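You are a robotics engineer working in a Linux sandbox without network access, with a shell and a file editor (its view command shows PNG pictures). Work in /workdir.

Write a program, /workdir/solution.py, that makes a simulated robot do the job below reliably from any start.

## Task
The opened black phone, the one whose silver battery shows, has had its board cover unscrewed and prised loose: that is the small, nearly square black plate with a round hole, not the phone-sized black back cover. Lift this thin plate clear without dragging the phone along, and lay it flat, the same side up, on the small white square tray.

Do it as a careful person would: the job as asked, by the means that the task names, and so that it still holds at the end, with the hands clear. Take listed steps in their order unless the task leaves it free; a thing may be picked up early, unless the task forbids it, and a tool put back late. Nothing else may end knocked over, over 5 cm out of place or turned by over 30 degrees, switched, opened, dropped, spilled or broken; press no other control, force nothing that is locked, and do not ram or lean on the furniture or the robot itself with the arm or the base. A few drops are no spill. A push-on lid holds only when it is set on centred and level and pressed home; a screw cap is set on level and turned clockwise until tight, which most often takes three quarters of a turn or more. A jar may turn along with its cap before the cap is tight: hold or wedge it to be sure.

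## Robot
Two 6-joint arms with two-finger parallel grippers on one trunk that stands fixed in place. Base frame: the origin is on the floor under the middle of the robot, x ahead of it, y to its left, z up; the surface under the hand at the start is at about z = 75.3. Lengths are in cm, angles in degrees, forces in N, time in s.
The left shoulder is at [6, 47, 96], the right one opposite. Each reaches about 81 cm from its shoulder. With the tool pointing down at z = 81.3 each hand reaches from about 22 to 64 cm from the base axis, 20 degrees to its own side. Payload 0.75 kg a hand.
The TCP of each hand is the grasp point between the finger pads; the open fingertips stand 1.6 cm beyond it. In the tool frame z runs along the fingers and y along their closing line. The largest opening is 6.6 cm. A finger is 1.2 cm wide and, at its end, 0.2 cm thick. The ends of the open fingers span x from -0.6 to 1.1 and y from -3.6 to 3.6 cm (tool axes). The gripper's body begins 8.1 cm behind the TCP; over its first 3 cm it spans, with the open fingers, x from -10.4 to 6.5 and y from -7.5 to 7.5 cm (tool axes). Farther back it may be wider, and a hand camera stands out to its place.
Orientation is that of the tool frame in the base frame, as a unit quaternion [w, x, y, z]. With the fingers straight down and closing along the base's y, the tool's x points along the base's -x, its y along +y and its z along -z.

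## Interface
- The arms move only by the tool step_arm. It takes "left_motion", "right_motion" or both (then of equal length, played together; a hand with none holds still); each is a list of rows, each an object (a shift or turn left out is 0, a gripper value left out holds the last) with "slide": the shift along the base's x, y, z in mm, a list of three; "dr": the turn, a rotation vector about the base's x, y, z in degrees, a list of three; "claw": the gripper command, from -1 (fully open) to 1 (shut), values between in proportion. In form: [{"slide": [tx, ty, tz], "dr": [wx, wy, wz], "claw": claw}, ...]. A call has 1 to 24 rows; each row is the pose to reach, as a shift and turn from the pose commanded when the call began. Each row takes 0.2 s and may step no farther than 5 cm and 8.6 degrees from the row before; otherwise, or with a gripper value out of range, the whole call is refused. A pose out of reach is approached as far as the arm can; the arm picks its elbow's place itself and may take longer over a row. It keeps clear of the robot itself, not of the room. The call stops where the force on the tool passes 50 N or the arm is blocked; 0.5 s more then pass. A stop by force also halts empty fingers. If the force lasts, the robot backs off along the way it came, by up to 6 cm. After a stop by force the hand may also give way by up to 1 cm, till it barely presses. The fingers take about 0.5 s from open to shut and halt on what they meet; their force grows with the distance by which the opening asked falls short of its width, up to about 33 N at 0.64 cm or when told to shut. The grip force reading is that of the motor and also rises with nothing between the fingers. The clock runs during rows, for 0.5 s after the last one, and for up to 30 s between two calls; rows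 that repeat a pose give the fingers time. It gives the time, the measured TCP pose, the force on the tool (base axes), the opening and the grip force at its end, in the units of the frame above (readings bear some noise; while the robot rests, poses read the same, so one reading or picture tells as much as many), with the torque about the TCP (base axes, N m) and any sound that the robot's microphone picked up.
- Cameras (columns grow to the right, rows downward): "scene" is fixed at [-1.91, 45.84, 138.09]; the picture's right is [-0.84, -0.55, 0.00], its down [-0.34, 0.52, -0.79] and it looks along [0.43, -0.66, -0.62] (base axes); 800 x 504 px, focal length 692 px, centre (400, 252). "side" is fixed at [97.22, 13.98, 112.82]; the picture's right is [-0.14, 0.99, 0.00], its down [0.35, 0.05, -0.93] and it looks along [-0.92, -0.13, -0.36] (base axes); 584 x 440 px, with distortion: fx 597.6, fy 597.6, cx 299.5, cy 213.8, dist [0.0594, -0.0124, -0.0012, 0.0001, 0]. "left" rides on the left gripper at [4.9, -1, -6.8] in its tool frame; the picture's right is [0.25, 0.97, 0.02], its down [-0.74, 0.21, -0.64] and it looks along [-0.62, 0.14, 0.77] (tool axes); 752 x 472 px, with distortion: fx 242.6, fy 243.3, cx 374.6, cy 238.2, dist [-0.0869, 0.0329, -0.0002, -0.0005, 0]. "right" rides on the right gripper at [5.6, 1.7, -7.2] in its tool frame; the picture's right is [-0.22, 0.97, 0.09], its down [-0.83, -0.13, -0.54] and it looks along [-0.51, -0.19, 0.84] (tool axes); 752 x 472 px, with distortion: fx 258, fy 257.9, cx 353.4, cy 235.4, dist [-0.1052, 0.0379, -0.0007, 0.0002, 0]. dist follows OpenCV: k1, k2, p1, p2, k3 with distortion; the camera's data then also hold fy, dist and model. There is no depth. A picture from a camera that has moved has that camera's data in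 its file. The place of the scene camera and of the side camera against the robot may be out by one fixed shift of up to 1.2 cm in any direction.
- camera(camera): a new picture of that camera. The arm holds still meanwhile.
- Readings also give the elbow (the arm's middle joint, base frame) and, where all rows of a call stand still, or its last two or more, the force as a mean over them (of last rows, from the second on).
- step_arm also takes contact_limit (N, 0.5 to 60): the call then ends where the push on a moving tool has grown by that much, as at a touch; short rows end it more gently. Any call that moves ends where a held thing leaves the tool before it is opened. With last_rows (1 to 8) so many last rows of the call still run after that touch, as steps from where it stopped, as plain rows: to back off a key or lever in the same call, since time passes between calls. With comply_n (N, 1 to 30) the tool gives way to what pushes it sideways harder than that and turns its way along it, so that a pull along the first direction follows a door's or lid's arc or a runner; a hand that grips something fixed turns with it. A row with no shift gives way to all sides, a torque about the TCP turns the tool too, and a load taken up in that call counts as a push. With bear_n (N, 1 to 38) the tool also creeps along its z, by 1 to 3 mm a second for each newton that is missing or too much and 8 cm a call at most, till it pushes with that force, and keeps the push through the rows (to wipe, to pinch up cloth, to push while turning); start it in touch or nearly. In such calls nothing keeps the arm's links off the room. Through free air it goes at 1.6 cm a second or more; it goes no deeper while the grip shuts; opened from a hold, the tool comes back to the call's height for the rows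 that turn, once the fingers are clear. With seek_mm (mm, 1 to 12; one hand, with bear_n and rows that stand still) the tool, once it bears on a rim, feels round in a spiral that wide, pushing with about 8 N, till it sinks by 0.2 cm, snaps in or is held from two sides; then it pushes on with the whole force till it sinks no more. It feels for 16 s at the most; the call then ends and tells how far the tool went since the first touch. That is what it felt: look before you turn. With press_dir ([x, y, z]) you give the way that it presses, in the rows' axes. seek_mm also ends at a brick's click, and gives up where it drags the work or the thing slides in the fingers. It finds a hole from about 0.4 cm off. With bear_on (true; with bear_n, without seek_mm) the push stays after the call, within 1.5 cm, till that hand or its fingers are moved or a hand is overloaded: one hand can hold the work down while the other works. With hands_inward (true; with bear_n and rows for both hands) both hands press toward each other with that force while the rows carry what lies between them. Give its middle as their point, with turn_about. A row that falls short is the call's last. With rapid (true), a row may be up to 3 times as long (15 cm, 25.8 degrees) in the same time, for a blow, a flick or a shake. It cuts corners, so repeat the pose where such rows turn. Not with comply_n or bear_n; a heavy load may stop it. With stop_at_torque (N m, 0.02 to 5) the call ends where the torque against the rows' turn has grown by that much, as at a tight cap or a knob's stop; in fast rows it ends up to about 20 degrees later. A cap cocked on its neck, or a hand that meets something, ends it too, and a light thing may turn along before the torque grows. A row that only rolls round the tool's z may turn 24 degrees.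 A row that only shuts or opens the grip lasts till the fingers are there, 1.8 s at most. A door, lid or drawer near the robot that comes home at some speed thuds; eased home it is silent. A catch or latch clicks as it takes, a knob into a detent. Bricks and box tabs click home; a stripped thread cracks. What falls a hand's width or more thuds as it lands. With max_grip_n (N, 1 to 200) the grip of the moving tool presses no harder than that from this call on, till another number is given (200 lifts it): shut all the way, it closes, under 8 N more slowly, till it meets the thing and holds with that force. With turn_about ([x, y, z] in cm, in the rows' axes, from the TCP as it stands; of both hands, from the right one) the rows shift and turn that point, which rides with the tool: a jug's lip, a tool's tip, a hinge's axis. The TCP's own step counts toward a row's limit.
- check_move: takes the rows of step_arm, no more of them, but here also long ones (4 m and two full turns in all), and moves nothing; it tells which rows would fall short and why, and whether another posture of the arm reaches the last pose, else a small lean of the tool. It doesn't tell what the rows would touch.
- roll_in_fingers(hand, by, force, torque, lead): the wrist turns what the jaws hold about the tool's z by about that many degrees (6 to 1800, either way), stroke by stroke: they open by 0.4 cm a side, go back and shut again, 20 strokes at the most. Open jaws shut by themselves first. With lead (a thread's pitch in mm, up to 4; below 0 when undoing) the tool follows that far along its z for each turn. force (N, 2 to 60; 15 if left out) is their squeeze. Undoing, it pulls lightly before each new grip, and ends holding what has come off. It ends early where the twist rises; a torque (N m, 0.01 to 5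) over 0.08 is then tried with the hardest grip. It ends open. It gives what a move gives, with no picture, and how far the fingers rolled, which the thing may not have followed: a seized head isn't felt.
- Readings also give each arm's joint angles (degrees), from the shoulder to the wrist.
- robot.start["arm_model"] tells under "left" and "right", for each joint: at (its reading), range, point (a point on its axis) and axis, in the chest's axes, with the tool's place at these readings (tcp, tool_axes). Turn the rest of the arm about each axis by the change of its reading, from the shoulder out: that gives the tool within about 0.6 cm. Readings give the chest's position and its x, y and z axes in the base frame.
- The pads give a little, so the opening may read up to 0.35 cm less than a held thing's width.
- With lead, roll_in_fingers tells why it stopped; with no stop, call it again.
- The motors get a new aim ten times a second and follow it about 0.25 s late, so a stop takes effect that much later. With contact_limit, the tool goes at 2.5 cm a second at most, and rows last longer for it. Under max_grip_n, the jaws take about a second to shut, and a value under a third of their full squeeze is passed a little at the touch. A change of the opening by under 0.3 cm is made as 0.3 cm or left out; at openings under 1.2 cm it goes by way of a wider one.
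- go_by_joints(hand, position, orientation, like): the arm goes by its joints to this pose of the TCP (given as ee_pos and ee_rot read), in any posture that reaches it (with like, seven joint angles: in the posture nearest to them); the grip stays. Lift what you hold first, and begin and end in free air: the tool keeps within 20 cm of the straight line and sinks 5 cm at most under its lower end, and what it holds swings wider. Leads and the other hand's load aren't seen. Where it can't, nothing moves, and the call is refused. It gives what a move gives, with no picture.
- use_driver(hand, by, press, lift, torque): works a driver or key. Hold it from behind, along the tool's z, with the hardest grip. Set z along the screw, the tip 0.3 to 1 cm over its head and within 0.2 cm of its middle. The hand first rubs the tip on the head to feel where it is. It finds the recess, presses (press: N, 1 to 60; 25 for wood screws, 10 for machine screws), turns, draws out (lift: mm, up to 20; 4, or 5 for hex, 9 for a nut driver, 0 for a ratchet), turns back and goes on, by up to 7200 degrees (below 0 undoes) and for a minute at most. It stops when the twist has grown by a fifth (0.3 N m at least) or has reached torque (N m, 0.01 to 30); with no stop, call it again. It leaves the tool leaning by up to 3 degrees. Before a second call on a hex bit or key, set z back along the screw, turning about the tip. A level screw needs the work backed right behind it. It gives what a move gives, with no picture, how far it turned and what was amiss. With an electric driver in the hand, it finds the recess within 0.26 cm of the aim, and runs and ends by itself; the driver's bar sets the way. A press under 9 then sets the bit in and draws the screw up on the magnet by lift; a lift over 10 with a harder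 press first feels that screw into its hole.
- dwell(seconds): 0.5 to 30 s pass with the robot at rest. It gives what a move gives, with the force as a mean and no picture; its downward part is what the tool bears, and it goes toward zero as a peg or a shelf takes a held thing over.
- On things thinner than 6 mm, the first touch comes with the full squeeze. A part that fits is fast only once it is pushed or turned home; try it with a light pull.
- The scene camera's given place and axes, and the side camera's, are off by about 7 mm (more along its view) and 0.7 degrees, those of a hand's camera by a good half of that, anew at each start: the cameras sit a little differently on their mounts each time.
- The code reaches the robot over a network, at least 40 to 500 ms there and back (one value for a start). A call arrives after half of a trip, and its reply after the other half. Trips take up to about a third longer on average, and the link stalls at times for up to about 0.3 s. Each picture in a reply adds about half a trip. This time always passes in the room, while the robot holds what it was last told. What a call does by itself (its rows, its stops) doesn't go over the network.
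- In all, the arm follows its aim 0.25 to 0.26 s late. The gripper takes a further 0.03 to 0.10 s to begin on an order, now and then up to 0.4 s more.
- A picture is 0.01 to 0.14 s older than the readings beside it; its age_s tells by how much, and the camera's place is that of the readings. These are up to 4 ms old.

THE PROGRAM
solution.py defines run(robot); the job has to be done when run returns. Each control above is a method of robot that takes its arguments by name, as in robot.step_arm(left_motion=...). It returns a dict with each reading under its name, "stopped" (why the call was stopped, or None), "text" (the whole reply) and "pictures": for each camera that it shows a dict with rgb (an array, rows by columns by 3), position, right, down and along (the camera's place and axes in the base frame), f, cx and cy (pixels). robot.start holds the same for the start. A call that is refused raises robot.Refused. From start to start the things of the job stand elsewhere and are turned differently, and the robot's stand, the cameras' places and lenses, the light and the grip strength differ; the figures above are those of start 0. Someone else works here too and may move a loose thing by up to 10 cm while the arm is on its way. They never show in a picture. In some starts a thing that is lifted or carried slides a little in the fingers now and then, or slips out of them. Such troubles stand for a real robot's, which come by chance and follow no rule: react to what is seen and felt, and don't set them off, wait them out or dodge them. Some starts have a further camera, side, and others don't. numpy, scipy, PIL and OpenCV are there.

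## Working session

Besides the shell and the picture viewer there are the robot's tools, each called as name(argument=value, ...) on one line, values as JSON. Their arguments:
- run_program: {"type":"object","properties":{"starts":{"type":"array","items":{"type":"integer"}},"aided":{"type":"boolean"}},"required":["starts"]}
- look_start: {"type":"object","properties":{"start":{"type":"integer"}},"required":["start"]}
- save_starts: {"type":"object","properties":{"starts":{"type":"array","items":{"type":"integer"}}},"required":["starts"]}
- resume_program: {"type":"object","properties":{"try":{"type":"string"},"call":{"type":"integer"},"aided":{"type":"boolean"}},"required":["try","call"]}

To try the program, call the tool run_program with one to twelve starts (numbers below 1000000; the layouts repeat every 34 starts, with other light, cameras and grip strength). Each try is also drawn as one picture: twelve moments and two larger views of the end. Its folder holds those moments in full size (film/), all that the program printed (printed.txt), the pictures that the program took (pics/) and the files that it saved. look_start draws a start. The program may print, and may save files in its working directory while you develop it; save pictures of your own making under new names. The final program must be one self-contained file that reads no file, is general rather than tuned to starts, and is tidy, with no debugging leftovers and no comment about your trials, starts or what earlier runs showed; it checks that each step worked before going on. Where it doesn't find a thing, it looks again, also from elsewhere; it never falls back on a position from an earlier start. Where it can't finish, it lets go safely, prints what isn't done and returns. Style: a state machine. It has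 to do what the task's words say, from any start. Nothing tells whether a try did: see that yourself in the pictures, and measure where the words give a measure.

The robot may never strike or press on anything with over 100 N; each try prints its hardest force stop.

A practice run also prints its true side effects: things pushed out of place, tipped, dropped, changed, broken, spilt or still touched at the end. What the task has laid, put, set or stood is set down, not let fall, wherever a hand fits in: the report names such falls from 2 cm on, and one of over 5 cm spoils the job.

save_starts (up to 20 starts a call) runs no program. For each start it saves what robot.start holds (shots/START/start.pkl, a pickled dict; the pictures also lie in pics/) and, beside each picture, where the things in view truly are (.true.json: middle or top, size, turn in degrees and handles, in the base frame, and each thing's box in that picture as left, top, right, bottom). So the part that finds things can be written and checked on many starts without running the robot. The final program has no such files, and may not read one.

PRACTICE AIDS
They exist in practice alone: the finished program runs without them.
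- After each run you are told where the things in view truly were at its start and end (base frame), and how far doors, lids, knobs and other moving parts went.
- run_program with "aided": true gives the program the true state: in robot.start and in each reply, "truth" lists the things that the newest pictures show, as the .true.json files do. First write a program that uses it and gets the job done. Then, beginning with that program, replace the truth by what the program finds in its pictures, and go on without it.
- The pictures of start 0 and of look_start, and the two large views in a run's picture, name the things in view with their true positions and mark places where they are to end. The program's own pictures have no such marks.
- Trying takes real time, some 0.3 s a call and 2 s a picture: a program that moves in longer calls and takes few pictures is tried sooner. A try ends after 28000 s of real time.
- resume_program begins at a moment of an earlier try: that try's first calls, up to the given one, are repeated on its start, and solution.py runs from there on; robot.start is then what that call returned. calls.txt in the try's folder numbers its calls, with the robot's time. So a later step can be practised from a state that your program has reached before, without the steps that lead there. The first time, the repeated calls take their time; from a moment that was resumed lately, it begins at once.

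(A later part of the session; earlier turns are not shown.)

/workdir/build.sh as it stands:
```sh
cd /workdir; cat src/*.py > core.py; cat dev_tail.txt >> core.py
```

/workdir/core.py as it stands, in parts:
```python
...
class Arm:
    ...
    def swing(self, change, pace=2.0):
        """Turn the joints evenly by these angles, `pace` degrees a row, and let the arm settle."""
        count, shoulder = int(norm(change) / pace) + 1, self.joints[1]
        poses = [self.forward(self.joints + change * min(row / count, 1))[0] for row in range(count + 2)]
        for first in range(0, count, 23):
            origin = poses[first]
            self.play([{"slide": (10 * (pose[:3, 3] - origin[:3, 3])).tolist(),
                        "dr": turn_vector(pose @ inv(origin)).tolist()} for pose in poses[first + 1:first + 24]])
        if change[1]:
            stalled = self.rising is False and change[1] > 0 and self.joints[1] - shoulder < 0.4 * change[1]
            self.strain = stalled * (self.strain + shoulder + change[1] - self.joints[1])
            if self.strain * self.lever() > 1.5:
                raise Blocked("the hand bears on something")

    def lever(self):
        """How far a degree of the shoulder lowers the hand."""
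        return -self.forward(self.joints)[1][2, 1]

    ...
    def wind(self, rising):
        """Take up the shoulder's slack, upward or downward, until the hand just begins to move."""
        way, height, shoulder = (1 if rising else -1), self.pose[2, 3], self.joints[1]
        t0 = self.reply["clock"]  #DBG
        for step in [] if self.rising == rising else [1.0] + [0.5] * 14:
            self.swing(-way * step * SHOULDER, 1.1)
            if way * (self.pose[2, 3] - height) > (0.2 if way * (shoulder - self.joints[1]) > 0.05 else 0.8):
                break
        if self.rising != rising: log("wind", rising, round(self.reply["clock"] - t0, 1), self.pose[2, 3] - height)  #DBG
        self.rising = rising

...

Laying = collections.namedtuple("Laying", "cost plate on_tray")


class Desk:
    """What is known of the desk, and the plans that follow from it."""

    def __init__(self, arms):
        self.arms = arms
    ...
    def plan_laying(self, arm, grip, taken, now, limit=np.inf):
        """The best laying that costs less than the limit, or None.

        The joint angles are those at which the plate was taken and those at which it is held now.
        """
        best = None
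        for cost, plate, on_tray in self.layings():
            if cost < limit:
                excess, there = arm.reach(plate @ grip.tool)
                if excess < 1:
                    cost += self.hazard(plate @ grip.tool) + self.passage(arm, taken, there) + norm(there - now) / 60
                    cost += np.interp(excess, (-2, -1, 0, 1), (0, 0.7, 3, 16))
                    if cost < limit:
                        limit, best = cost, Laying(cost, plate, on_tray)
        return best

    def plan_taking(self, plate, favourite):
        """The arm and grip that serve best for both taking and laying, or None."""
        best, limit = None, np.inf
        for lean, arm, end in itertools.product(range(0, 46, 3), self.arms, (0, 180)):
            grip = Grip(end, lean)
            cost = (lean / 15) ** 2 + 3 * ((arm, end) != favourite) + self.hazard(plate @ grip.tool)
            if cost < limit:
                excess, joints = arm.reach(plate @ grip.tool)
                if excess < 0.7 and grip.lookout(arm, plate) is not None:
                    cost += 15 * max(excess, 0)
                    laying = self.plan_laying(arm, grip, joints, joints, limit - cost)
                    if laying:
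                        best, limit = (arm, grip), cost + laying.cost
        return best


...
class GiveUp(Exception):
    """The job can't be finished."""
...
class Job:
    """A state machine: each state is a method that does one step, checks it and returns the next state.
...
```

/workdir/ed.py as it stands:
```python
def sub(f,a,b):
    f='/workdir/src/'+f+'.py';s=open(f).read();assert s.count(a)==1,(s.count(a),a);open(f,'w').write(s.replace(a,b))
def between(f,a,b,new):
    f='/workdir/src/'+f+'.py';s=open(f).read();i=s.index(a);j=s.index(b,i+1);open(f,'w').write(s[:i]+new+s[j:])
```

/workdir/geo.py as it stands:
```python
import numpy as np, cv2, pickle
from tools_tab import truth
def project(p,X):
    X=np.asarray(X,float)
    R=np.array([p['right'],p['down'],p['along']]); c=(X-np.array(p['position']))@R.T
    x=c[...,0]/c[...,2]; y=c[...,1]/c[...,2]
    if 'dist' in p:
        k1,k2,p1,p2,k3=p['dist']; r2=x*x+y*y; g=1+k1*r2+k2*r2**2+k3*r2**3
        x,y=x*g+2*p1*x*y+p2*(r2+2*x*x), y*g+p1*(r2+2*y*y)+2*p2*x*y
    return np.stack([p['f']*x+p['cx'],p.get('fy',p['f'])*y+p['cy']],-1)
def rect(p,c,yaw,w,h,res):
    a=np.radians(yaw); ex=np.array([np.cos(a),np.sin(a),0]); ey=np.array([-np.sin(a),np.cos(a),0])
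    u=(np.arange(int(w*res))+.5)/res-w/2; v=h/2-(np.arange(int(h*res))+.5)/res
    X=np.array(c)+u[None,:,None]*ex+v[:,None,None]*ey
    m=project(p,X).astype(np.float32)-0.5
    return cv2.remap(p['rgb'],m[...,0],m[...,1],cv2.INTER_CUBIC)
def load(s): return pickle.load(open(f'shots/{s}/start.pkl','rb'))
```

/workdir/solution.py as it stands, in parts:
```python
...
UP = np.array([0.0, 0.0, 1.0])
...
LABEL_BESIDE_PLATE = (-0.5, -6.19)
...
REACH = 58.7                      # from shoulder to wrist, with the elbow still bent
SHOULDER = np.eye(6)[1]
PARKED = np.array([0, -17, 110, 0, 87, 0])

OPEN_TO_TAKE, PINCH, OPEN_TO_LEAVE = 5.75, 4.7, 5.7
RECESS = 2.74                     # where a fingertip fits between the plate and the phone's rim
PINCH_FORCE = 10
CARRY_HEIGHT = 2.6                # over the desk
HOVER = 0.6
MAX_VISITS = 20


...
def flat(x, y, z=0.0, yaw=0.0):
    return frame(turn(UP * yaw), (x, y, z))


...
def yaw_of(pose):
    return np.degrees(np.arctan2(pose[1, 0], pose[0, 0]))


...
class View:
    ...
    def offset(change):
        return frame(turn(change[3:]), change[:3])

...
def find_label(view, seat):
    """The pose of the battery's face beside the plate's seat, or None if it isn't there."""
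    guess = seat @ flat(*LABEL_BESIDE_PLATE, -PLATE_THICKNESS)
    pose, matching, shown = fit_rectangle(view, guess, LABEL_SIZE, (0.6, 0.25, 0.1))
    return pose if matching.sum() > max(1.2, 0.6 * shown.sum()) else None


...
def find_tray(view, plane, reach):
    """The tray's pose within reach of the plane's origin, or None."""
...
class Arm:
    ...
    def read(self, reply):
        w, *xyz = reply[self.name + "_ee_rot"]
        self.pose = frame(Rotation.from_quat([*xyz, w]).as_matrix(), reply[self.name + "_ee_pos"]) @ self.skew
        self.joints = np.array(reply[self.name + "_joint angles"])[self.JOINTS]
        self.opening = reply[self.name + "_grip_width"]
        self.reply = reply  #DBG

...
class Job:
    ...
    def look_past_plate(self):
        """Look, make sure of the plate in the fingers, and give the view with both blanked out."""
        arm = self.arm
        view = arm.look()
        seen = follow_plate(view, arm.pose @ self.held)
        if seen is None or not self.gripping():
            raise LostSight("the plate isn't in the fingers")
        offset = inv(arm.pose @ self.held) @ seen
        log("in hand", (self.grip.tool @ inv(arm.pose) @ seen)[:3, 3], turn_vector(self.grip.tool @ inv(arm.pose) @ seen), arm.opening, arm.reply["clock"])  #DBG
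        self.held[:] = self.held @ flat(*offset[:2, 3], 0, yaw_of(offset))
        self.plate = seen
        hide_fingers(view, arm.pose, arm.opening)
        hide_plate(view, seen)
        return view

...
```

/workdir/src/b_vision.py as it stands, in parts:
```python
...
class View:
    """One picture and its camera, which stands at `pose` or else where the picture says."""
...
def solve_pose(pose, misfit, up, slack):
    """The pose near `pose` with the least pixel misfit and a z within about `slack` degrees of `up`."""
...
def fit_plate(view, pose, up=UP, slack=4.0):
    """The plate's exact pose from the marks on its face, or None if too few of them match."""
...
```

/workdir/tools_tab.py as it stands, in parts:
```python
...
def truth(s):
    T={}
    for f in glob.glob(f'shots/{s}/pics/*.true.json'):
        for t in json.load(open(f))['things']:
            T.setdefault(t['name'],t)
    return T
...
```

```bash
cd /workdir && grep -v '^force' runs/016_start93/log.txt | awk '/== pinch/{exit} {print}' | grep -B4 '== back' | cut -c1-70; cat > e.py <<'EOF'
from ed import *
sub('e_plan','''                    cost += np.interp(excess, (-2, -1, 0, 1), (0, 0.7, 3, 16))
''','''                    cost += awkwardness(excess)
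''')
sub('e_plan','''                    cost += 15 * max(excess, 0)
''','''                    cost += awkwardness(excess)
''')
sub('e_plan','''Laying = collections.namedtuple("Laying", "cost plate on_tray")
''','''Laying = collections.namedtuple("Laying", "cost plate on_tray")


def awkwardness(excess):
    """The cost of working near the edge of easy reach, where the arm is hard to steer."""
    return np.interp(excess, (-2, -1, 0, 1), (0, 0.7, 3, 16))
''')
EOF
python e.py && sh build.sh && (python t10.py | cut -c1-75; python t10.py 3 & python t10.py 4; wait)
```

```text
land 0.49 [-0.1 0.07 0.02 -0.08 -0.41] 4.40
land -0.03 [-0.08 0.07 0.04 0.08 -0.33] 3.50
land -0.09 [-0.04 0.11 0.24 0.08 -0.41] 5.50
land -0.10 [-0.03 0.12 0.29 0.1 -0.33] 8.20
== back_off 36.60
--
land 0.03 [0.02 -0.19 -0.07 -0.02 -0.05] 4.20
land -0.11 [0.04 -0.15 0.05 -0.01 -0.05] 7.20
land -0.10 [0.04 -0.17 0.02 -0.31 -0.06] 8.90
land -0.11 [0.04 -0.18 0.13 -0.19 -0.] 11.20
== back_off 66.50
--
land -0.01 [-0.03 0.14 -0.63 -0.84 -0.24] 4.50
land -0.11 [0. 0.11 0.44 -0.03 0.34] 7.50
land -0.13 [-0. 0.15 0.28 0.06 0.36] 10.60
land -0.14 [0. 0.15 0.28 -0.01 0.36] 12.80
== back_off 118.80
tilt stretch pathbox endbox deck wrist legs
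0  r0,21 tw17 0.0 -4.4 14.6 14.5 14.5 35.6 0.0 0.4s
1  l0,0 tw62 0.3 -1.9 99.0 99.0 5.9 51.8 0.0 0.2s
2  r0,18 tw40 0.0 -3.8 13.2 12.7 11.0 49.3 0.0 0.4s
3  r0,30 tw29 0.0 -3.7 8.8 8.7 12.6 44.6 0.0 0.3s
4  l0,21 tw144 0.0 -1.2 18.0 17.6 2.6 53.3 0.0 0.8s
5  l0,3 tw71 r0,0 tw58 0.5 -2.2 6.2 5.8 9.9 60.6 1.0 1.0s
6  l0,0 tw75 0.3 -1.3 13.5 12.3 5.5 51.5 0.0 0.3s
7  l180,0 tw5 r0,6 tw68 0.0 -1.8 4.7 2.5 10.6 52.0 1.0 1.4s
8  l180,18 tw3 0.0 -2.0 19.5 19.1 5.4 35.7 0.0 0.3s
9  l180,3 tw89 0.0 -6.9 21.8 21.2 4.8 47.6 0.0 0.2s
10  l180,0 tw60 r180,0 tw43 0.2 -6.8 12.9 11.8 4.3 48.9 1.0 0.9s
11  r180,0 tw6 0.0 -3.9 3.1 2.0 8.5 41.8 0.0 0.2s
12  r0,24 tw34 0.5 -3.6 6.7 6.2 6.8 42.9 0.0 0.4s
13  r0,6 tw51 0.3 -2.3 6.5 5.1 9.5 52.3 0.0 0.5s
14  r0,21 tw21 0.2 -5.2 21.8 21.7 14.5 31.8 0.0 0.2s
15  r0,0 tw22 0.0 -2.4 10.4 9.1 11.0 48.2 0.0 0.2s
16  r0,0 tw46 0.0 -6.8 7.3 5.9 7.3 46.6 0.0 0.2s
17  l0,3 tw69 r0,0 tw11 0.2 -3.2 8.1 7.4 7.8 52.7 1.0 1.6s
18  l180,21 tw33 0.3 -1.3 13.9 13.4 6.3 31.6 0.0 0.4s
19  l180,3 tw20 0.3 -3.2 99.0 99.0 4.6 53.6 0.0 0.1s
20  r0,27 tw90 0.4 -5.0 10.6 10.5 4.3 44.4 0.0 1.3s
21  l180,18 tw25 r0,0 tw31 0.5 -1.7 7.6 6.2 18.1 49.0 1.0 0.8s
22  l0,3 tw87 0.0 -1.9 99.0 99.0 7.3 58.4 0.0 0.3s
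23  r180,0 tw48 0.0 -5.6 8.3 8.5 5.4 34.2 0.0 0.3s
24  r0,12 tw20 0.0 -2.8 10.2 9.3 12.2 53.0 0.0 0.4s
25  l180,12 tw2 0.2 -1.7 28.4 28.1 10.6 58.2 0.0 0.2s
26  r0,27 tw42 0.2 -8.8 14.7 14.6 3.8 39.9 0.0 0.5s
27  r0,3 tw3 0.4 -2.2 4.9 3.9 7.0 38.0 0.0 0.5s
28  r0,18 tw78 0.4 -6.5 13.3 12.8 3.2 48.5 0.0 0.6s
29  l180,30 tw47 0.3 -2.4 25.0 25.0 3.6 35.6 0.0 0.4s
30  r0,15 tw58 0.3 -4.4 20.5 20.4 6.5 55.5 0.0 0.3s
31  l180,18 tw23 r0,18 tw44 0.2 -1.9 15.7 15.4 17.8 36.8 1.0 0.5s
32  r0,3 tw89 0.0 -3.6 24.5 24.0 6.2 54.0 0.0 0.3s
33  l180,21 tw9 0.3 -1.8 24.7 24.5 8.2 44.9 0.0 0.3s
5 True [ 7.4 -2.8  9.9]  l180,12 tw5 r0,0 tw66 [ 0.48 -1.06  1.77  0.8  12.47 47.21  1.  ]
6 False [-6.5  0.3  0. ]  NONE None
7 True [0.9 5.4 1.3]  l180,0 tw4 r0,12 tw69 [ 0.   -1.03  3.61  1.43 10.52 51.35  1.  ]
11 False [  2.6   4.9 -16.7]  r0,33 tw10 [ 0.   -9.    0.67 -0.06  8.77 17.99  0.  ]
26 False [-8.3 -0.5 -7.2]  NONE None
27 True [  1.7  -3.8 -19.8]  r0,3 tw17 [ 0.38 -2.08  1.65  0.43  7.4  36.59  0.  ]
59 relays [43 14]
10 False [-4.8 -7.4 11. ]  NONE None
21 True [ -2.6  -9.4 -17.2]  r0,33 tw3 [ 0.37 -3.04 -0.87 -1.39 18.18 38.9   0.  ]
11 False [ 3.5  5.6 -3.4]  r0,15 tw23 [ 0.   -2.71  1.53  0.16 10.67 25.23  0.  ]
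58 relays [44 13]
```

```bash
cd /workdir && cat > e.py <<'EOF'
from ed import *
sub('d_arm','self.joints[1]) > 0.05 else 0.8','self.joints[1]) > 0.15 else 0.8')
sub('d_arm','if self.strain * self.lever() > 1.5:','if self.strain * self.lever() > 2:')
EOF
python e.py && sh build.sh && cp core.py solution.py && cat >> solution.py <<'EOF'
def run(robot):
    j=Job(robot)
    j.fixed_cameras=[]
    n=[0];old=j.look_for_tray
    def f():
        n[0]+=1
        if n[0]==4: raise GiveUp('test')
        old()
    j.look_for_tray=f
    j.run()
EOF
```

```text
(no output)
```

run_program(starts=[2,29], aided=true)

```text
start 2: the program ran to its end; ended at 173 s after 130 calls; force stops 0; side effects: none; picture: runs/017_start2/film.png
truly, at the start (base frame, cm): board cover middle [37.1, 6.9, 75.3], turned 91.0 degrees; battery tray middle [34.0, -13.6, 74.6], turned -9.0 degrees; phone middle [57.0, -30.9, 78.5], turned 139.0 degrees; phone middle [57.9, -31.5, 78.6], turned 139.0 degrees; phone middle [58.8, -31.8, 78.6], turned 139.0 degrees; open phone middle [41.4, 6.4, 74.8], turned 91.0 degrees; phone battery middle [42.6, 6.4, 75.1], turned 91.0 degrees; phone middle [59.6, -32.4, 78.6], turned 139.0 degrees; phone frame middle [60.5, -32.7, 78.8], turned 139.0 degrees; speaker cover middle [47.9, 6.5, 75.2], turned 91.0 degrees; phone middle [61.7, -32.8, 78.2], turned 139.0 degrees; phone middle [62.9, -32.7, 78.1], turned 139.0 degrees; phone middle [63.3, -33.5, 78.7], turned 139.0 degrees; phone screen middle [63.8, -33.7, 78.5], turned 138.0 degrees; phone middle [64.3, -34.2, 78.5], turned 139.0 degrees; wrist strap middle [62.8, -14.2, 75.4], its own corners [[70.0, -15.3, 75.3], [70.0, -13.3, 75.3], [70.0, -13.3, 75.2], [70.0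, -15.3, 75.2]], 54% lying open
truly, at the end (base frame, cm): board cover middle [36.4, -3.9, 74.6], turned 130.0 degrees; battery tray middle [34.0, -13.6, 74.6], turned -9.0 degrees; open phone middle [41.1, 6.3, 74.8], turned 91.0 degrees; phone battery middle [42.3, 6.3, 75.1], turned 91.0 degrees; speaker cover middle [47.6, 6.4, 75.2], turned 91.0 degrees; screw dish middle [59.4, 14.1, 75.3], turned 56.0 degrees; wrist strap middle [62.8, -14.2, 75.4], its own corners [[70.0, -15.3, 75.3], [70.0, -13.3, 75.3], [70.0, -13.3, 75.2], [70.0, -15.3, 75.2]], 54% lying open; wrist strap middle [63.9, -12.0, 75.3], its own corners [[70.1, -14.6, 74.9], [70.7, -12.6, 74.9], [70.7, -12.6, 74.7], [70.1, -14.6, 74.7]], 61% lying open; back cover middle [65.9, -2.2, 75.0], turned -141.0 degrees; key tag middle [64.8, -14.8, 74.8], turned to -0.3 degrees (shut -85.0, open 85.0); distilled water bottle middle [55.2, 53.6, 81.5], turned 126.0 degrees; phone middle [57.0, -30.9, 78.5], turned 139.0 degrees; phone middle [57.9, -31.5, 78.6], turned 139.0 degrees; key ring middle [71.2, -14.2, 74.8], turned 87.0 degrees; phone middle [58.8, -31.8, 78.6], turned 139.0 degrees; phone middle [59.6, -32.4, 78.6], turned 139.0 degrees
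truly, parts that move: boards drawer slides from 0 (shut) to 90 (open) mm: 0 at the start, 0 to 0 on the way, 0 at the end; bath lid turns from 0 (shut) to 100 (open) degrees: -0 at the start, -0 to -0 on the way, -0 at the end; keys drawer slides from 0 (shut) to 90 (open) mm: -0 at the start, -0 to -0 on the way, -0 at the end; speakers drawer slides from 0 (shut) to 90 (open) mm: -0 at the start, -0 to -0 on the way, -0 at the end; key tag turns from -85 (shut) to 85 (open) degrees: -0.3 at the start, -0.3 to -0.3 on the way, -0.3 at the end
Not done: the board cover isn't known to lie flat on the tray; test.

start 29: the program ran to its end; ended at 255 s after 143 calls; force stops 0; side effects: none; picture: runs/017_start29/film.png
truly, at the start (base frame, cm): board cover middle [33.1, 5.6, 75.4], turned 87.0 degrees; battery tray middle [24.4, -9.5, 74.8], turned -100.0 degrees; phone middle [52.4, -30.9, 78.7], turned 127.0 degrees; phone middle [53.1, -31.7, 78.8], turned 127.0 degrees; phone middle [54.1, -32.1, 78.7], turned 127.0 degrees; phone middle [54.7, -32.9, 78.8], turned 127.0 degrees; open phone middle [37.4, 4.9, 75.0], turned 87.0 degrees; phone battery middle [38.6, 4.8, 75.2], turned 87.0 degrees; phone frame middle [55.6, -33.4, 78.6], turned 127.0 degrees; phone middle [56.8, -33.8, 78.4], turned 127.0 degrees; speaker cover middle [43.9, 4.5, 75.3], turned 87.0 degrees; phone middle [58.0, -33.9, 78.2], turned 127.0 degrees; phone middle [58.2, -34.8, 78.8], turned 127.0 degrees; phone middle [59.1, -35.7, 78.7], turned 127.0 degrees; wrist strap middle [57.4, -17.0, 75.6], its own corners [[64.5, -18.7, 75.5], [64.7, -16.7, 75.4], [64.7, -16.7, 75.3], [64.5, -18.7, 75.3]], 54% lying open; phone middle [61.0, -35.2, 78.7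], turned 127.0 degrees
truly, at the end (base frame, cm): board cover middle [25.9, -6.3, 75.0], turned 48.0 degrees; battery tray middle [24.3, -9.6, 74.8], turned -100.0 degrees; open phone middle [37.1, 4.9, 75.0], turned 87.0 degrees; phone battery middle [38.3, 4.8, 75.2], turned 87.0 degrees; speaker cover middle [43.6, 4.6, 75.3], turned 87.0 degrees; screw dish middle [49.9, 5.2, 75.4], turned 86.0 degrees; wrist strap middle [57.4, -17.0, 75.6], its own corners [[64.5, -18.7, 75.5], [64.7, -16.7, 75.4], [64.7, -16.7, 75.3], [64.5, -18.7, 75.3]], 54% lying open; wrist strap middle [58.6, -14.9, 75.4], its own corners [[64.7, -18.0, 75.0], [65.4, -16.0, 75.0], [65.3, -16.0, 74.9], [64.7, -18.0, 74.9]], 61% lying open; phone middle [53.1, -31.7, 78.8], turned 127.0 degrees; back cover middle [61.3, -5.3, 75.1], turned -144.0 degrees; phone middle [54.1, -32.1, 78.7], turned 127.0 degrees; phone middle [54.7, -32.9, 78.8], turned 127.0 degrees; phone frame middle [55.6, -33.4, 78.6], turned 127.0 degrees; phone middle [56.8, -33.8, 78.4], turned 127.0 degrees; glitter phone middle [63.7, -39.4, 83.1], turned 143.0 degrees; phone middle [58.2, -34.8, 78.8], turned 127.0 degrees
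truly, parts that move: batteries drawer slides from 0 (shut) to 90 (open) mm: 0 at the start, 0 to 0 on the way, 0 at the end; swabs drawer slides from 0 (shut) to 90 (open) mm: -0 at the start, -0 to -0 on the way, -0 at the end; boards drawer slides from 0 (shut) to 90 (open) mm: 0 at the start, 0 to 0 on the way, 0 at the end; cameras drawer slides from 0 (shut) to 90 (open) mm: 0 at the start, 0 to 0 on the way, 0 at the end; bath lid turns from 0 (shut) to 100 (open) degrees: -0 at the start, -0 to -0 on the way, -0 at the end; speakers drawer slides from 0 (shut) to 90 (open) mm: 0 at the start, 0 to 0 on the way, 0 at the end; keys drawer slides from 0 (shut) to 90 (open) mm: 0 at the start, 0 to 0 on the way, 0 at the end; start key slides from 0 (shut) to 2 (open) mm: -0 at the start, -0 to -0 on the way, -0 at the end
Not done: the board cover isn't known to lie flat on the tray; test.
```

```bash
cd /workdir && python lg.py 017 | cut -c1-110
```

```text
# 017_start2
force [-11.8, -12.3, -8.2] 106.72
force [-9.7, -14.8, -7.0] 106.02
survey [35.1 7.4 75.8 90. 0.] 0.98 [31.5 -13.2 75.3 170. 0.] 1.11
grip right 0 15
force [-10.3, -16.3, -5.4] 100.39
force [-12.2, -18.0, -2.2] 94.46
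force [-12.5, -18.4, -0.3] 91.24
fingers [0.19 0.08 -0.49 -0.08 -0.04 0.03] [1. 1.]
seen [36.7 6.6 75.9 89. 1.5]
grip right 0 15
force [-13.4, -22.2, 2.6] 79.91
hover 2.50 [0.28 -0.49 1.66 -0.57 0.14] 2.60
force [-15.1, -21.8, 3.4] 78.67
hover 1.17 [0.03 -0.38 0.26 0.03 0.01] 3.40
force [-17.0, -24.2, 2.5] 78.26
hover 0.81 [0.1 -0.08 0.11 0.22 -0.04] 2.50
force [-17.1, -23.9, 2.5] 78.22
hover 0.75 [-0.05 0.04 0.18 0.26 -0.03] 2.50
force [-17.3, -24.5, 3.0] 77.95
land 0.49 [-0.1 0.08 -0.03 0.56 -0.04] 3.00
force [-12.7, -17.4, 3.4] 77.75
land 0.30 [-0.04 0.13 -0.41 0.47 0.02] 3.40
force [-13.8, -17.6, 0.0] 77.96
force [13.8, 19.8, -2.8] 77.95
3x hover 0.18 [0.04 0.03 0.1 -0.19 -0.] 2.30
4x land -0.12 [0.04 0.05 0.6 0.19 -0.23] 9.90
== back_off 90.10
force [-14.4, -23.0, 5.1] 77.39
force [-16.0, -22.6, 2.9] 77.49
force [12.1, 17.3, -6.9] 78.38
seen [37.3 6.4 75.9 89. 0.4]
force [-12.5, -17.0, -0.5] 79.08
force [-17.0, -25.1, 2.5] 78.69
2x hover 0.93 [-0.15 -0.02 0.18 -0.27 -0.16] 3.90
land 0.69 [-0.2 0.01 0.27 -0.02 -0.05] 3.60
force [-13.9, -19.9, 2.7] 77.51
3x land -0.07 [-0.16 0.02 0.3 0.27 0.42] 5.50
force [-14.4, -21.8, 7.1] 77.33
land -0.09 [-0.17 0.02 0.34 0.29 0.41] 7.10
force [-14.3, -21.2, 8.7] 77.32
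land -0.09 [-0.16 0.03 0.1 0.12 0.36] 8.70
force [9.6, 11.5, 10.0] 77.31
pinch 5.20 9.10 [-0.17 0.03 0.09] [0.03 0.06 -0.8]
force [11.0, 17.5, -1.2] 77.32
force [15.5, 24.1, -3.5] 77.34
force [13.4, 18.4, -5.2] 77.38
force [15.9, 22.2, -7.2] 78.07
force [15.0, 22.6, -5.8] 78.88
label [43.2 5.8 75.8 89. 0.3] [37.8 6.7 77.5 88. 1.1]
carry [37.8 6.7 77.4 88. 1.4] 5.20 2.27 True
force [18.5, 24.2, -5.5] 79.50
carry [37.9 3.7 78. 101. 0.8] 5.20 1.99 True
force [17.8, 20.8, -5.1] 79.40
carry [37.8 0.3 77.9 114. 0.8] 5.20 1.65 True
force [17.2, 19.3, -5.0] 79.34
force [13.1, 13.8, -2.8] 79.10
Not done: the board cover isn't known to lie flat on the tray; test.

# 017_start29
force [-10.5, -15.1, -7.1] 105.97
survey [33.3 4.9 75.8 80. 0.] 0.98 None 0
force [17.4, 4.8, 4.7] 106.95
survey [33.3 4.9 75.8 80. 0.] 0.98 None 0
survey [33.3 4.9 75.8 80. 0.] 0.98 None 0
force [-12.4, 11.6, -6.1] 106.84
force [-9.6, 16.6, -7.9] 105.99
survey [34.9 5.9 75.8 85. 0.] 0.99 [25.4 -8.7 75.3 77. 0.] 1.01
grip left 180 24
fingers [0.38 -0.31 0.31 0.16 -0.38 0.33] [1. 1.]
seen [33.3 5.7 75.1 82. 4.6]
grip left 180 36
12x hover 0.38 [0.04 -0.06 0.19 -0.11 0.18] 4.80
4x land -0.06 [0.02 0.01 0.59 -0.04 0.68] 11.50
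== back_off 146.90
seen [31.9 5.3 75.3 80. 0.6]
4x hover 0.52 [-0.05 -0.03 0.16 -0.1 -0.23] 4.30
4x land -0.06 [-0.11 -0.01 0.08 0.14 0.29] 10.50
pinch 5.22 8.80 [-0.17 0.02 0.07] [-0.35 0.11 -0.43]
label None [32.3 4.7 77. 80. 1.4]
2x carry [30.3 -0.5 76.7 66. 0.5] 5.22 6.97 True
force [-10.2, 16.7, 4.3] 78.29
carry [28.3 -4.5 77. 52. 0.3] 5.22 5.32 True
force [-11.3, 18.2, 4.4] 78.37
force [-10.9, 19.0, 3.9] 77.91
force [-10.8, 17.8, 5.0] 77.18
force [-10.0, 15.9, 7.0] 75.92
force [-8.0, 13.5, 9.6] 75.92
force [-5.3, 12.2, 12.2] 75.91
Not done: the board cover isn't known to lie flat on the tray; test.
```

```bash
cd /workdir && cat > e.py <<'EOF'
from ed import *
sub('f_job','''        self.held[:] = self.held @ flat(*offset[:2, 3], 0, yaw_of(offset))
''','''        self.held[:] = self.held @ flat(*offset[:2, 3], 0, yaw_of(offset))   # in place: a landing steers by it
''')
sub('c_find','''    guess = seat @ flat(*LABEL_BESIDE_PLATE''','''    guess = seat @ flat(*LABEL_BESIDE_PLATE''')
sub('a_head','''SHOULDER = np.eye(6)[1]
PARKED = np.array([0, -17, 110, 0, 87, 0])

OPEN_TO_TAKE, PINCH, OPEN_TO_LEAVE = 5.75, 4.7, 5.7
''','''# Joint angles run: base, shoulder, elbow, forearm, wrist, hand.
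SHOULDER = np.eye(6)[1]
PARKED = np.array([0, -17, 110, 0, 87, 0])

OPEN_TO_TAKE, PINCH, OPEN_TO_LEAVE = 5.75, 4.7, 5.7   # openings of the jaws
''')
sub('a_head','''HOVER = 0.6
MAX_VISITS = 20
''','''HOVER = 0.6                       # the height at which a landing is lined up
MAX_VISITS = 20                   # to any one state
''')
EOF
python e.py && sh build.sh && cat > final.sh <<'EOF'
cd /workdir; cat src/*.py | grep -v '#DBG' > solution.py
EOF
sh final.sh && python - <<'EOF'
import ast,re,builtins,collections
s=open('/workdir/solution.py').read();t=ast.parse(s)
print(len(s.split('\n')),'lines; long:',[i+1 for i,l in enumerate(s.split('\n')) if len(l)>120 or l!=l.rstrip()])
words=collections.Counter(re.findall(r'\w+',s))
defs={n.name for n in ast.walk(t) if isinstance(n,(ast.FunctionDef,ast.ClassDef))}|{n.id for n in ast.walk(t) if isinstance(n,ast.Name) and isinstance(n.ctx,ast.Store)}|{a.asname or a.name for n in ast.walk(t) if isinstance(n,(ast.Import,ast.ImportFrom)) for a in n.names}|{n.arg for n in ast.walk(t) if isinstance(n,ast.arg)}
loads={n.id for n in ast.walk(t) if isinstance(n,ast.Name) and isinstance(n.ctx,ast.Load)}
al={n.attr for n in ast.walk(t) if isinstance(n,ast.Attribute) and isinstance(n.ctx,ast.Load)}
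ast_={n.attr for n in ast.walk(t) if isinstance(n,ast.Attribute) and isinstance(n.ctx,ast.Store)}
print('unused',defs-loads-al,'attrs',ast_-al,'undefined',loads-defs-set(dir(builtins)))
for f in ast.walk(t):
    if isinstance(f,ast.FunctionDef):
        st={n.id for n in ast.walk(f) if isinstance(n,ast.Name) and isinstance(n.ctx,ast.Store)}|{a.arg for a in f.args.args}
        u=st-{n.id for n in ast.walk(f) if isinstance(n,ast.Name) and isinstance(n.ctx,ast.Load)}-{'_','self'}
        if u: print(f.name,u)
EOF
grep -n -i 'log(\|\.info\|\.reply\|open(\|trial\|debug\|truth\|print(' solution.py | cut -c1-130; grep -n 'up=UP\|slack' solution.py | cut -c1-130
```

```text
1142 lines; long: []
unused {'_', '__init__'} attrs set() undefined {'trouble', 'reason'}
209:    trials = list(itertools.product(range(0, 360, 5), (0.9, 1.0, 1.1)))
210:    spread = np.array([offsets @ turn(UP * yaw)[:2, :2].T * size * per_cm for yaw, size in trials])
218:        yaw, size = trials[score.argmax()]
230:        trial = moved(change)
231:        error = misfit(trial).ravel()
233:        return np.r_[softened, np.degrees(np.cross(trial[:3, 2], up)) / slack, change[:3] / (5, 5, 1)]
261:        pose = solve_pose(pose, lambda trial: view.pixels(apply(trial, marks)) - seen, up, slack)
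330:        def misfit(trial):
331:            return ((view.pixels(apply(trial, outline)) - edge) * normal).sum(1) * clear
843:                    print(f"The step '{state.__name__}' was cut short: {trouble}")
847:            print("Done: the board cover lies flat on the tray.")
850:            print(f"Not done: the board cover isn't known to lie flat on the tray; {reason}.")
224:def solve_pose(pose, misfit, up, slack):
225:    """The pose near `pose` with the least pixel misfit and a z within about `slack` degrees of `up`."""
233:        return np.r_[softened, np.degrees(np.cross(trial[:3, 2], up)) / slack, change[:3] / (5, 5, 1)]
238:def fit_plate(view, pose, up=UP, slack=4.0):
261:        pose = solve_pose(pose, lambda trial: view.pixels(apply(trial, marks)) - seen, up, slack)
316:def fit_rectangle(view, pose, size, plays, up=UP, slack=4.0):
333:        pose = solve_pose(pose, misfit, up, slack)
601:        """Take up the shoulder's slack, upward or downward, until the hand just begins to move."""
```

```bash
cd /workdir && cat > e.py <<'EOF'
from ed import *
sub('b_vision','''def solve_pose(pose, misfit, up, slack):
    """The pose near `pose` with the least pixel misfit and a z within about `slack` degrees of `up`."""''','''def solve_pose(pose, misfit, slack=4.0):
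    """The pose near `pose` with the least pixel misfit that is level to within about `slack` degrees."""''')
sub('b_vision','np.cross(trial[:3, 2], up)','np.cross(trial[:3, 2], UP)')
sub('b_vision','def fit_plate(view, pose, up=UP, slack=4.0):','def fit_plate(view, pose):')
sub('b_vision','- seen, up, slack)','- seen)')
sub('b_vision','plays, up=UP, slack=4.0):','plays):')
sub('b_vision','solve_pose(pose, misfit, up, slack)','solve_pose(pose, misfit)')
import re
f='/workdir/src/b_vision.py';s=open(f).read();open(f,'w').write(re.sub(r'\btrial(s?)\b',r'candidate\1',s))
EOF
python e.py && sh build.sh && sh final.sh && awk 'length>120' solution.py; grep -c -i trial solution.py; python - <<'EOF'
import solution as S
from geo import load,truth
for s in (0,9,29):
    v=S.View(load(s)['pictures']['scene']);top=S.flat(42,0,75.3)
    t=S.find_tray(v,top,S.WORKSPACE);print(None if t is None else t[:2,3].round(1),truth(s)['battery tray']['centre'])
EOF
md5sum solution.py
```

```text
0
[42.3 -7.6] [42.5, -6.8, 75.4]
[29.7  2.1] [28.5, 1.0, 75.5]
[26.  -9.1] [24.4, -9.5, 74.8]
f7cde2aa5342d9d32d850f81f3a5b56d  solution.py
```

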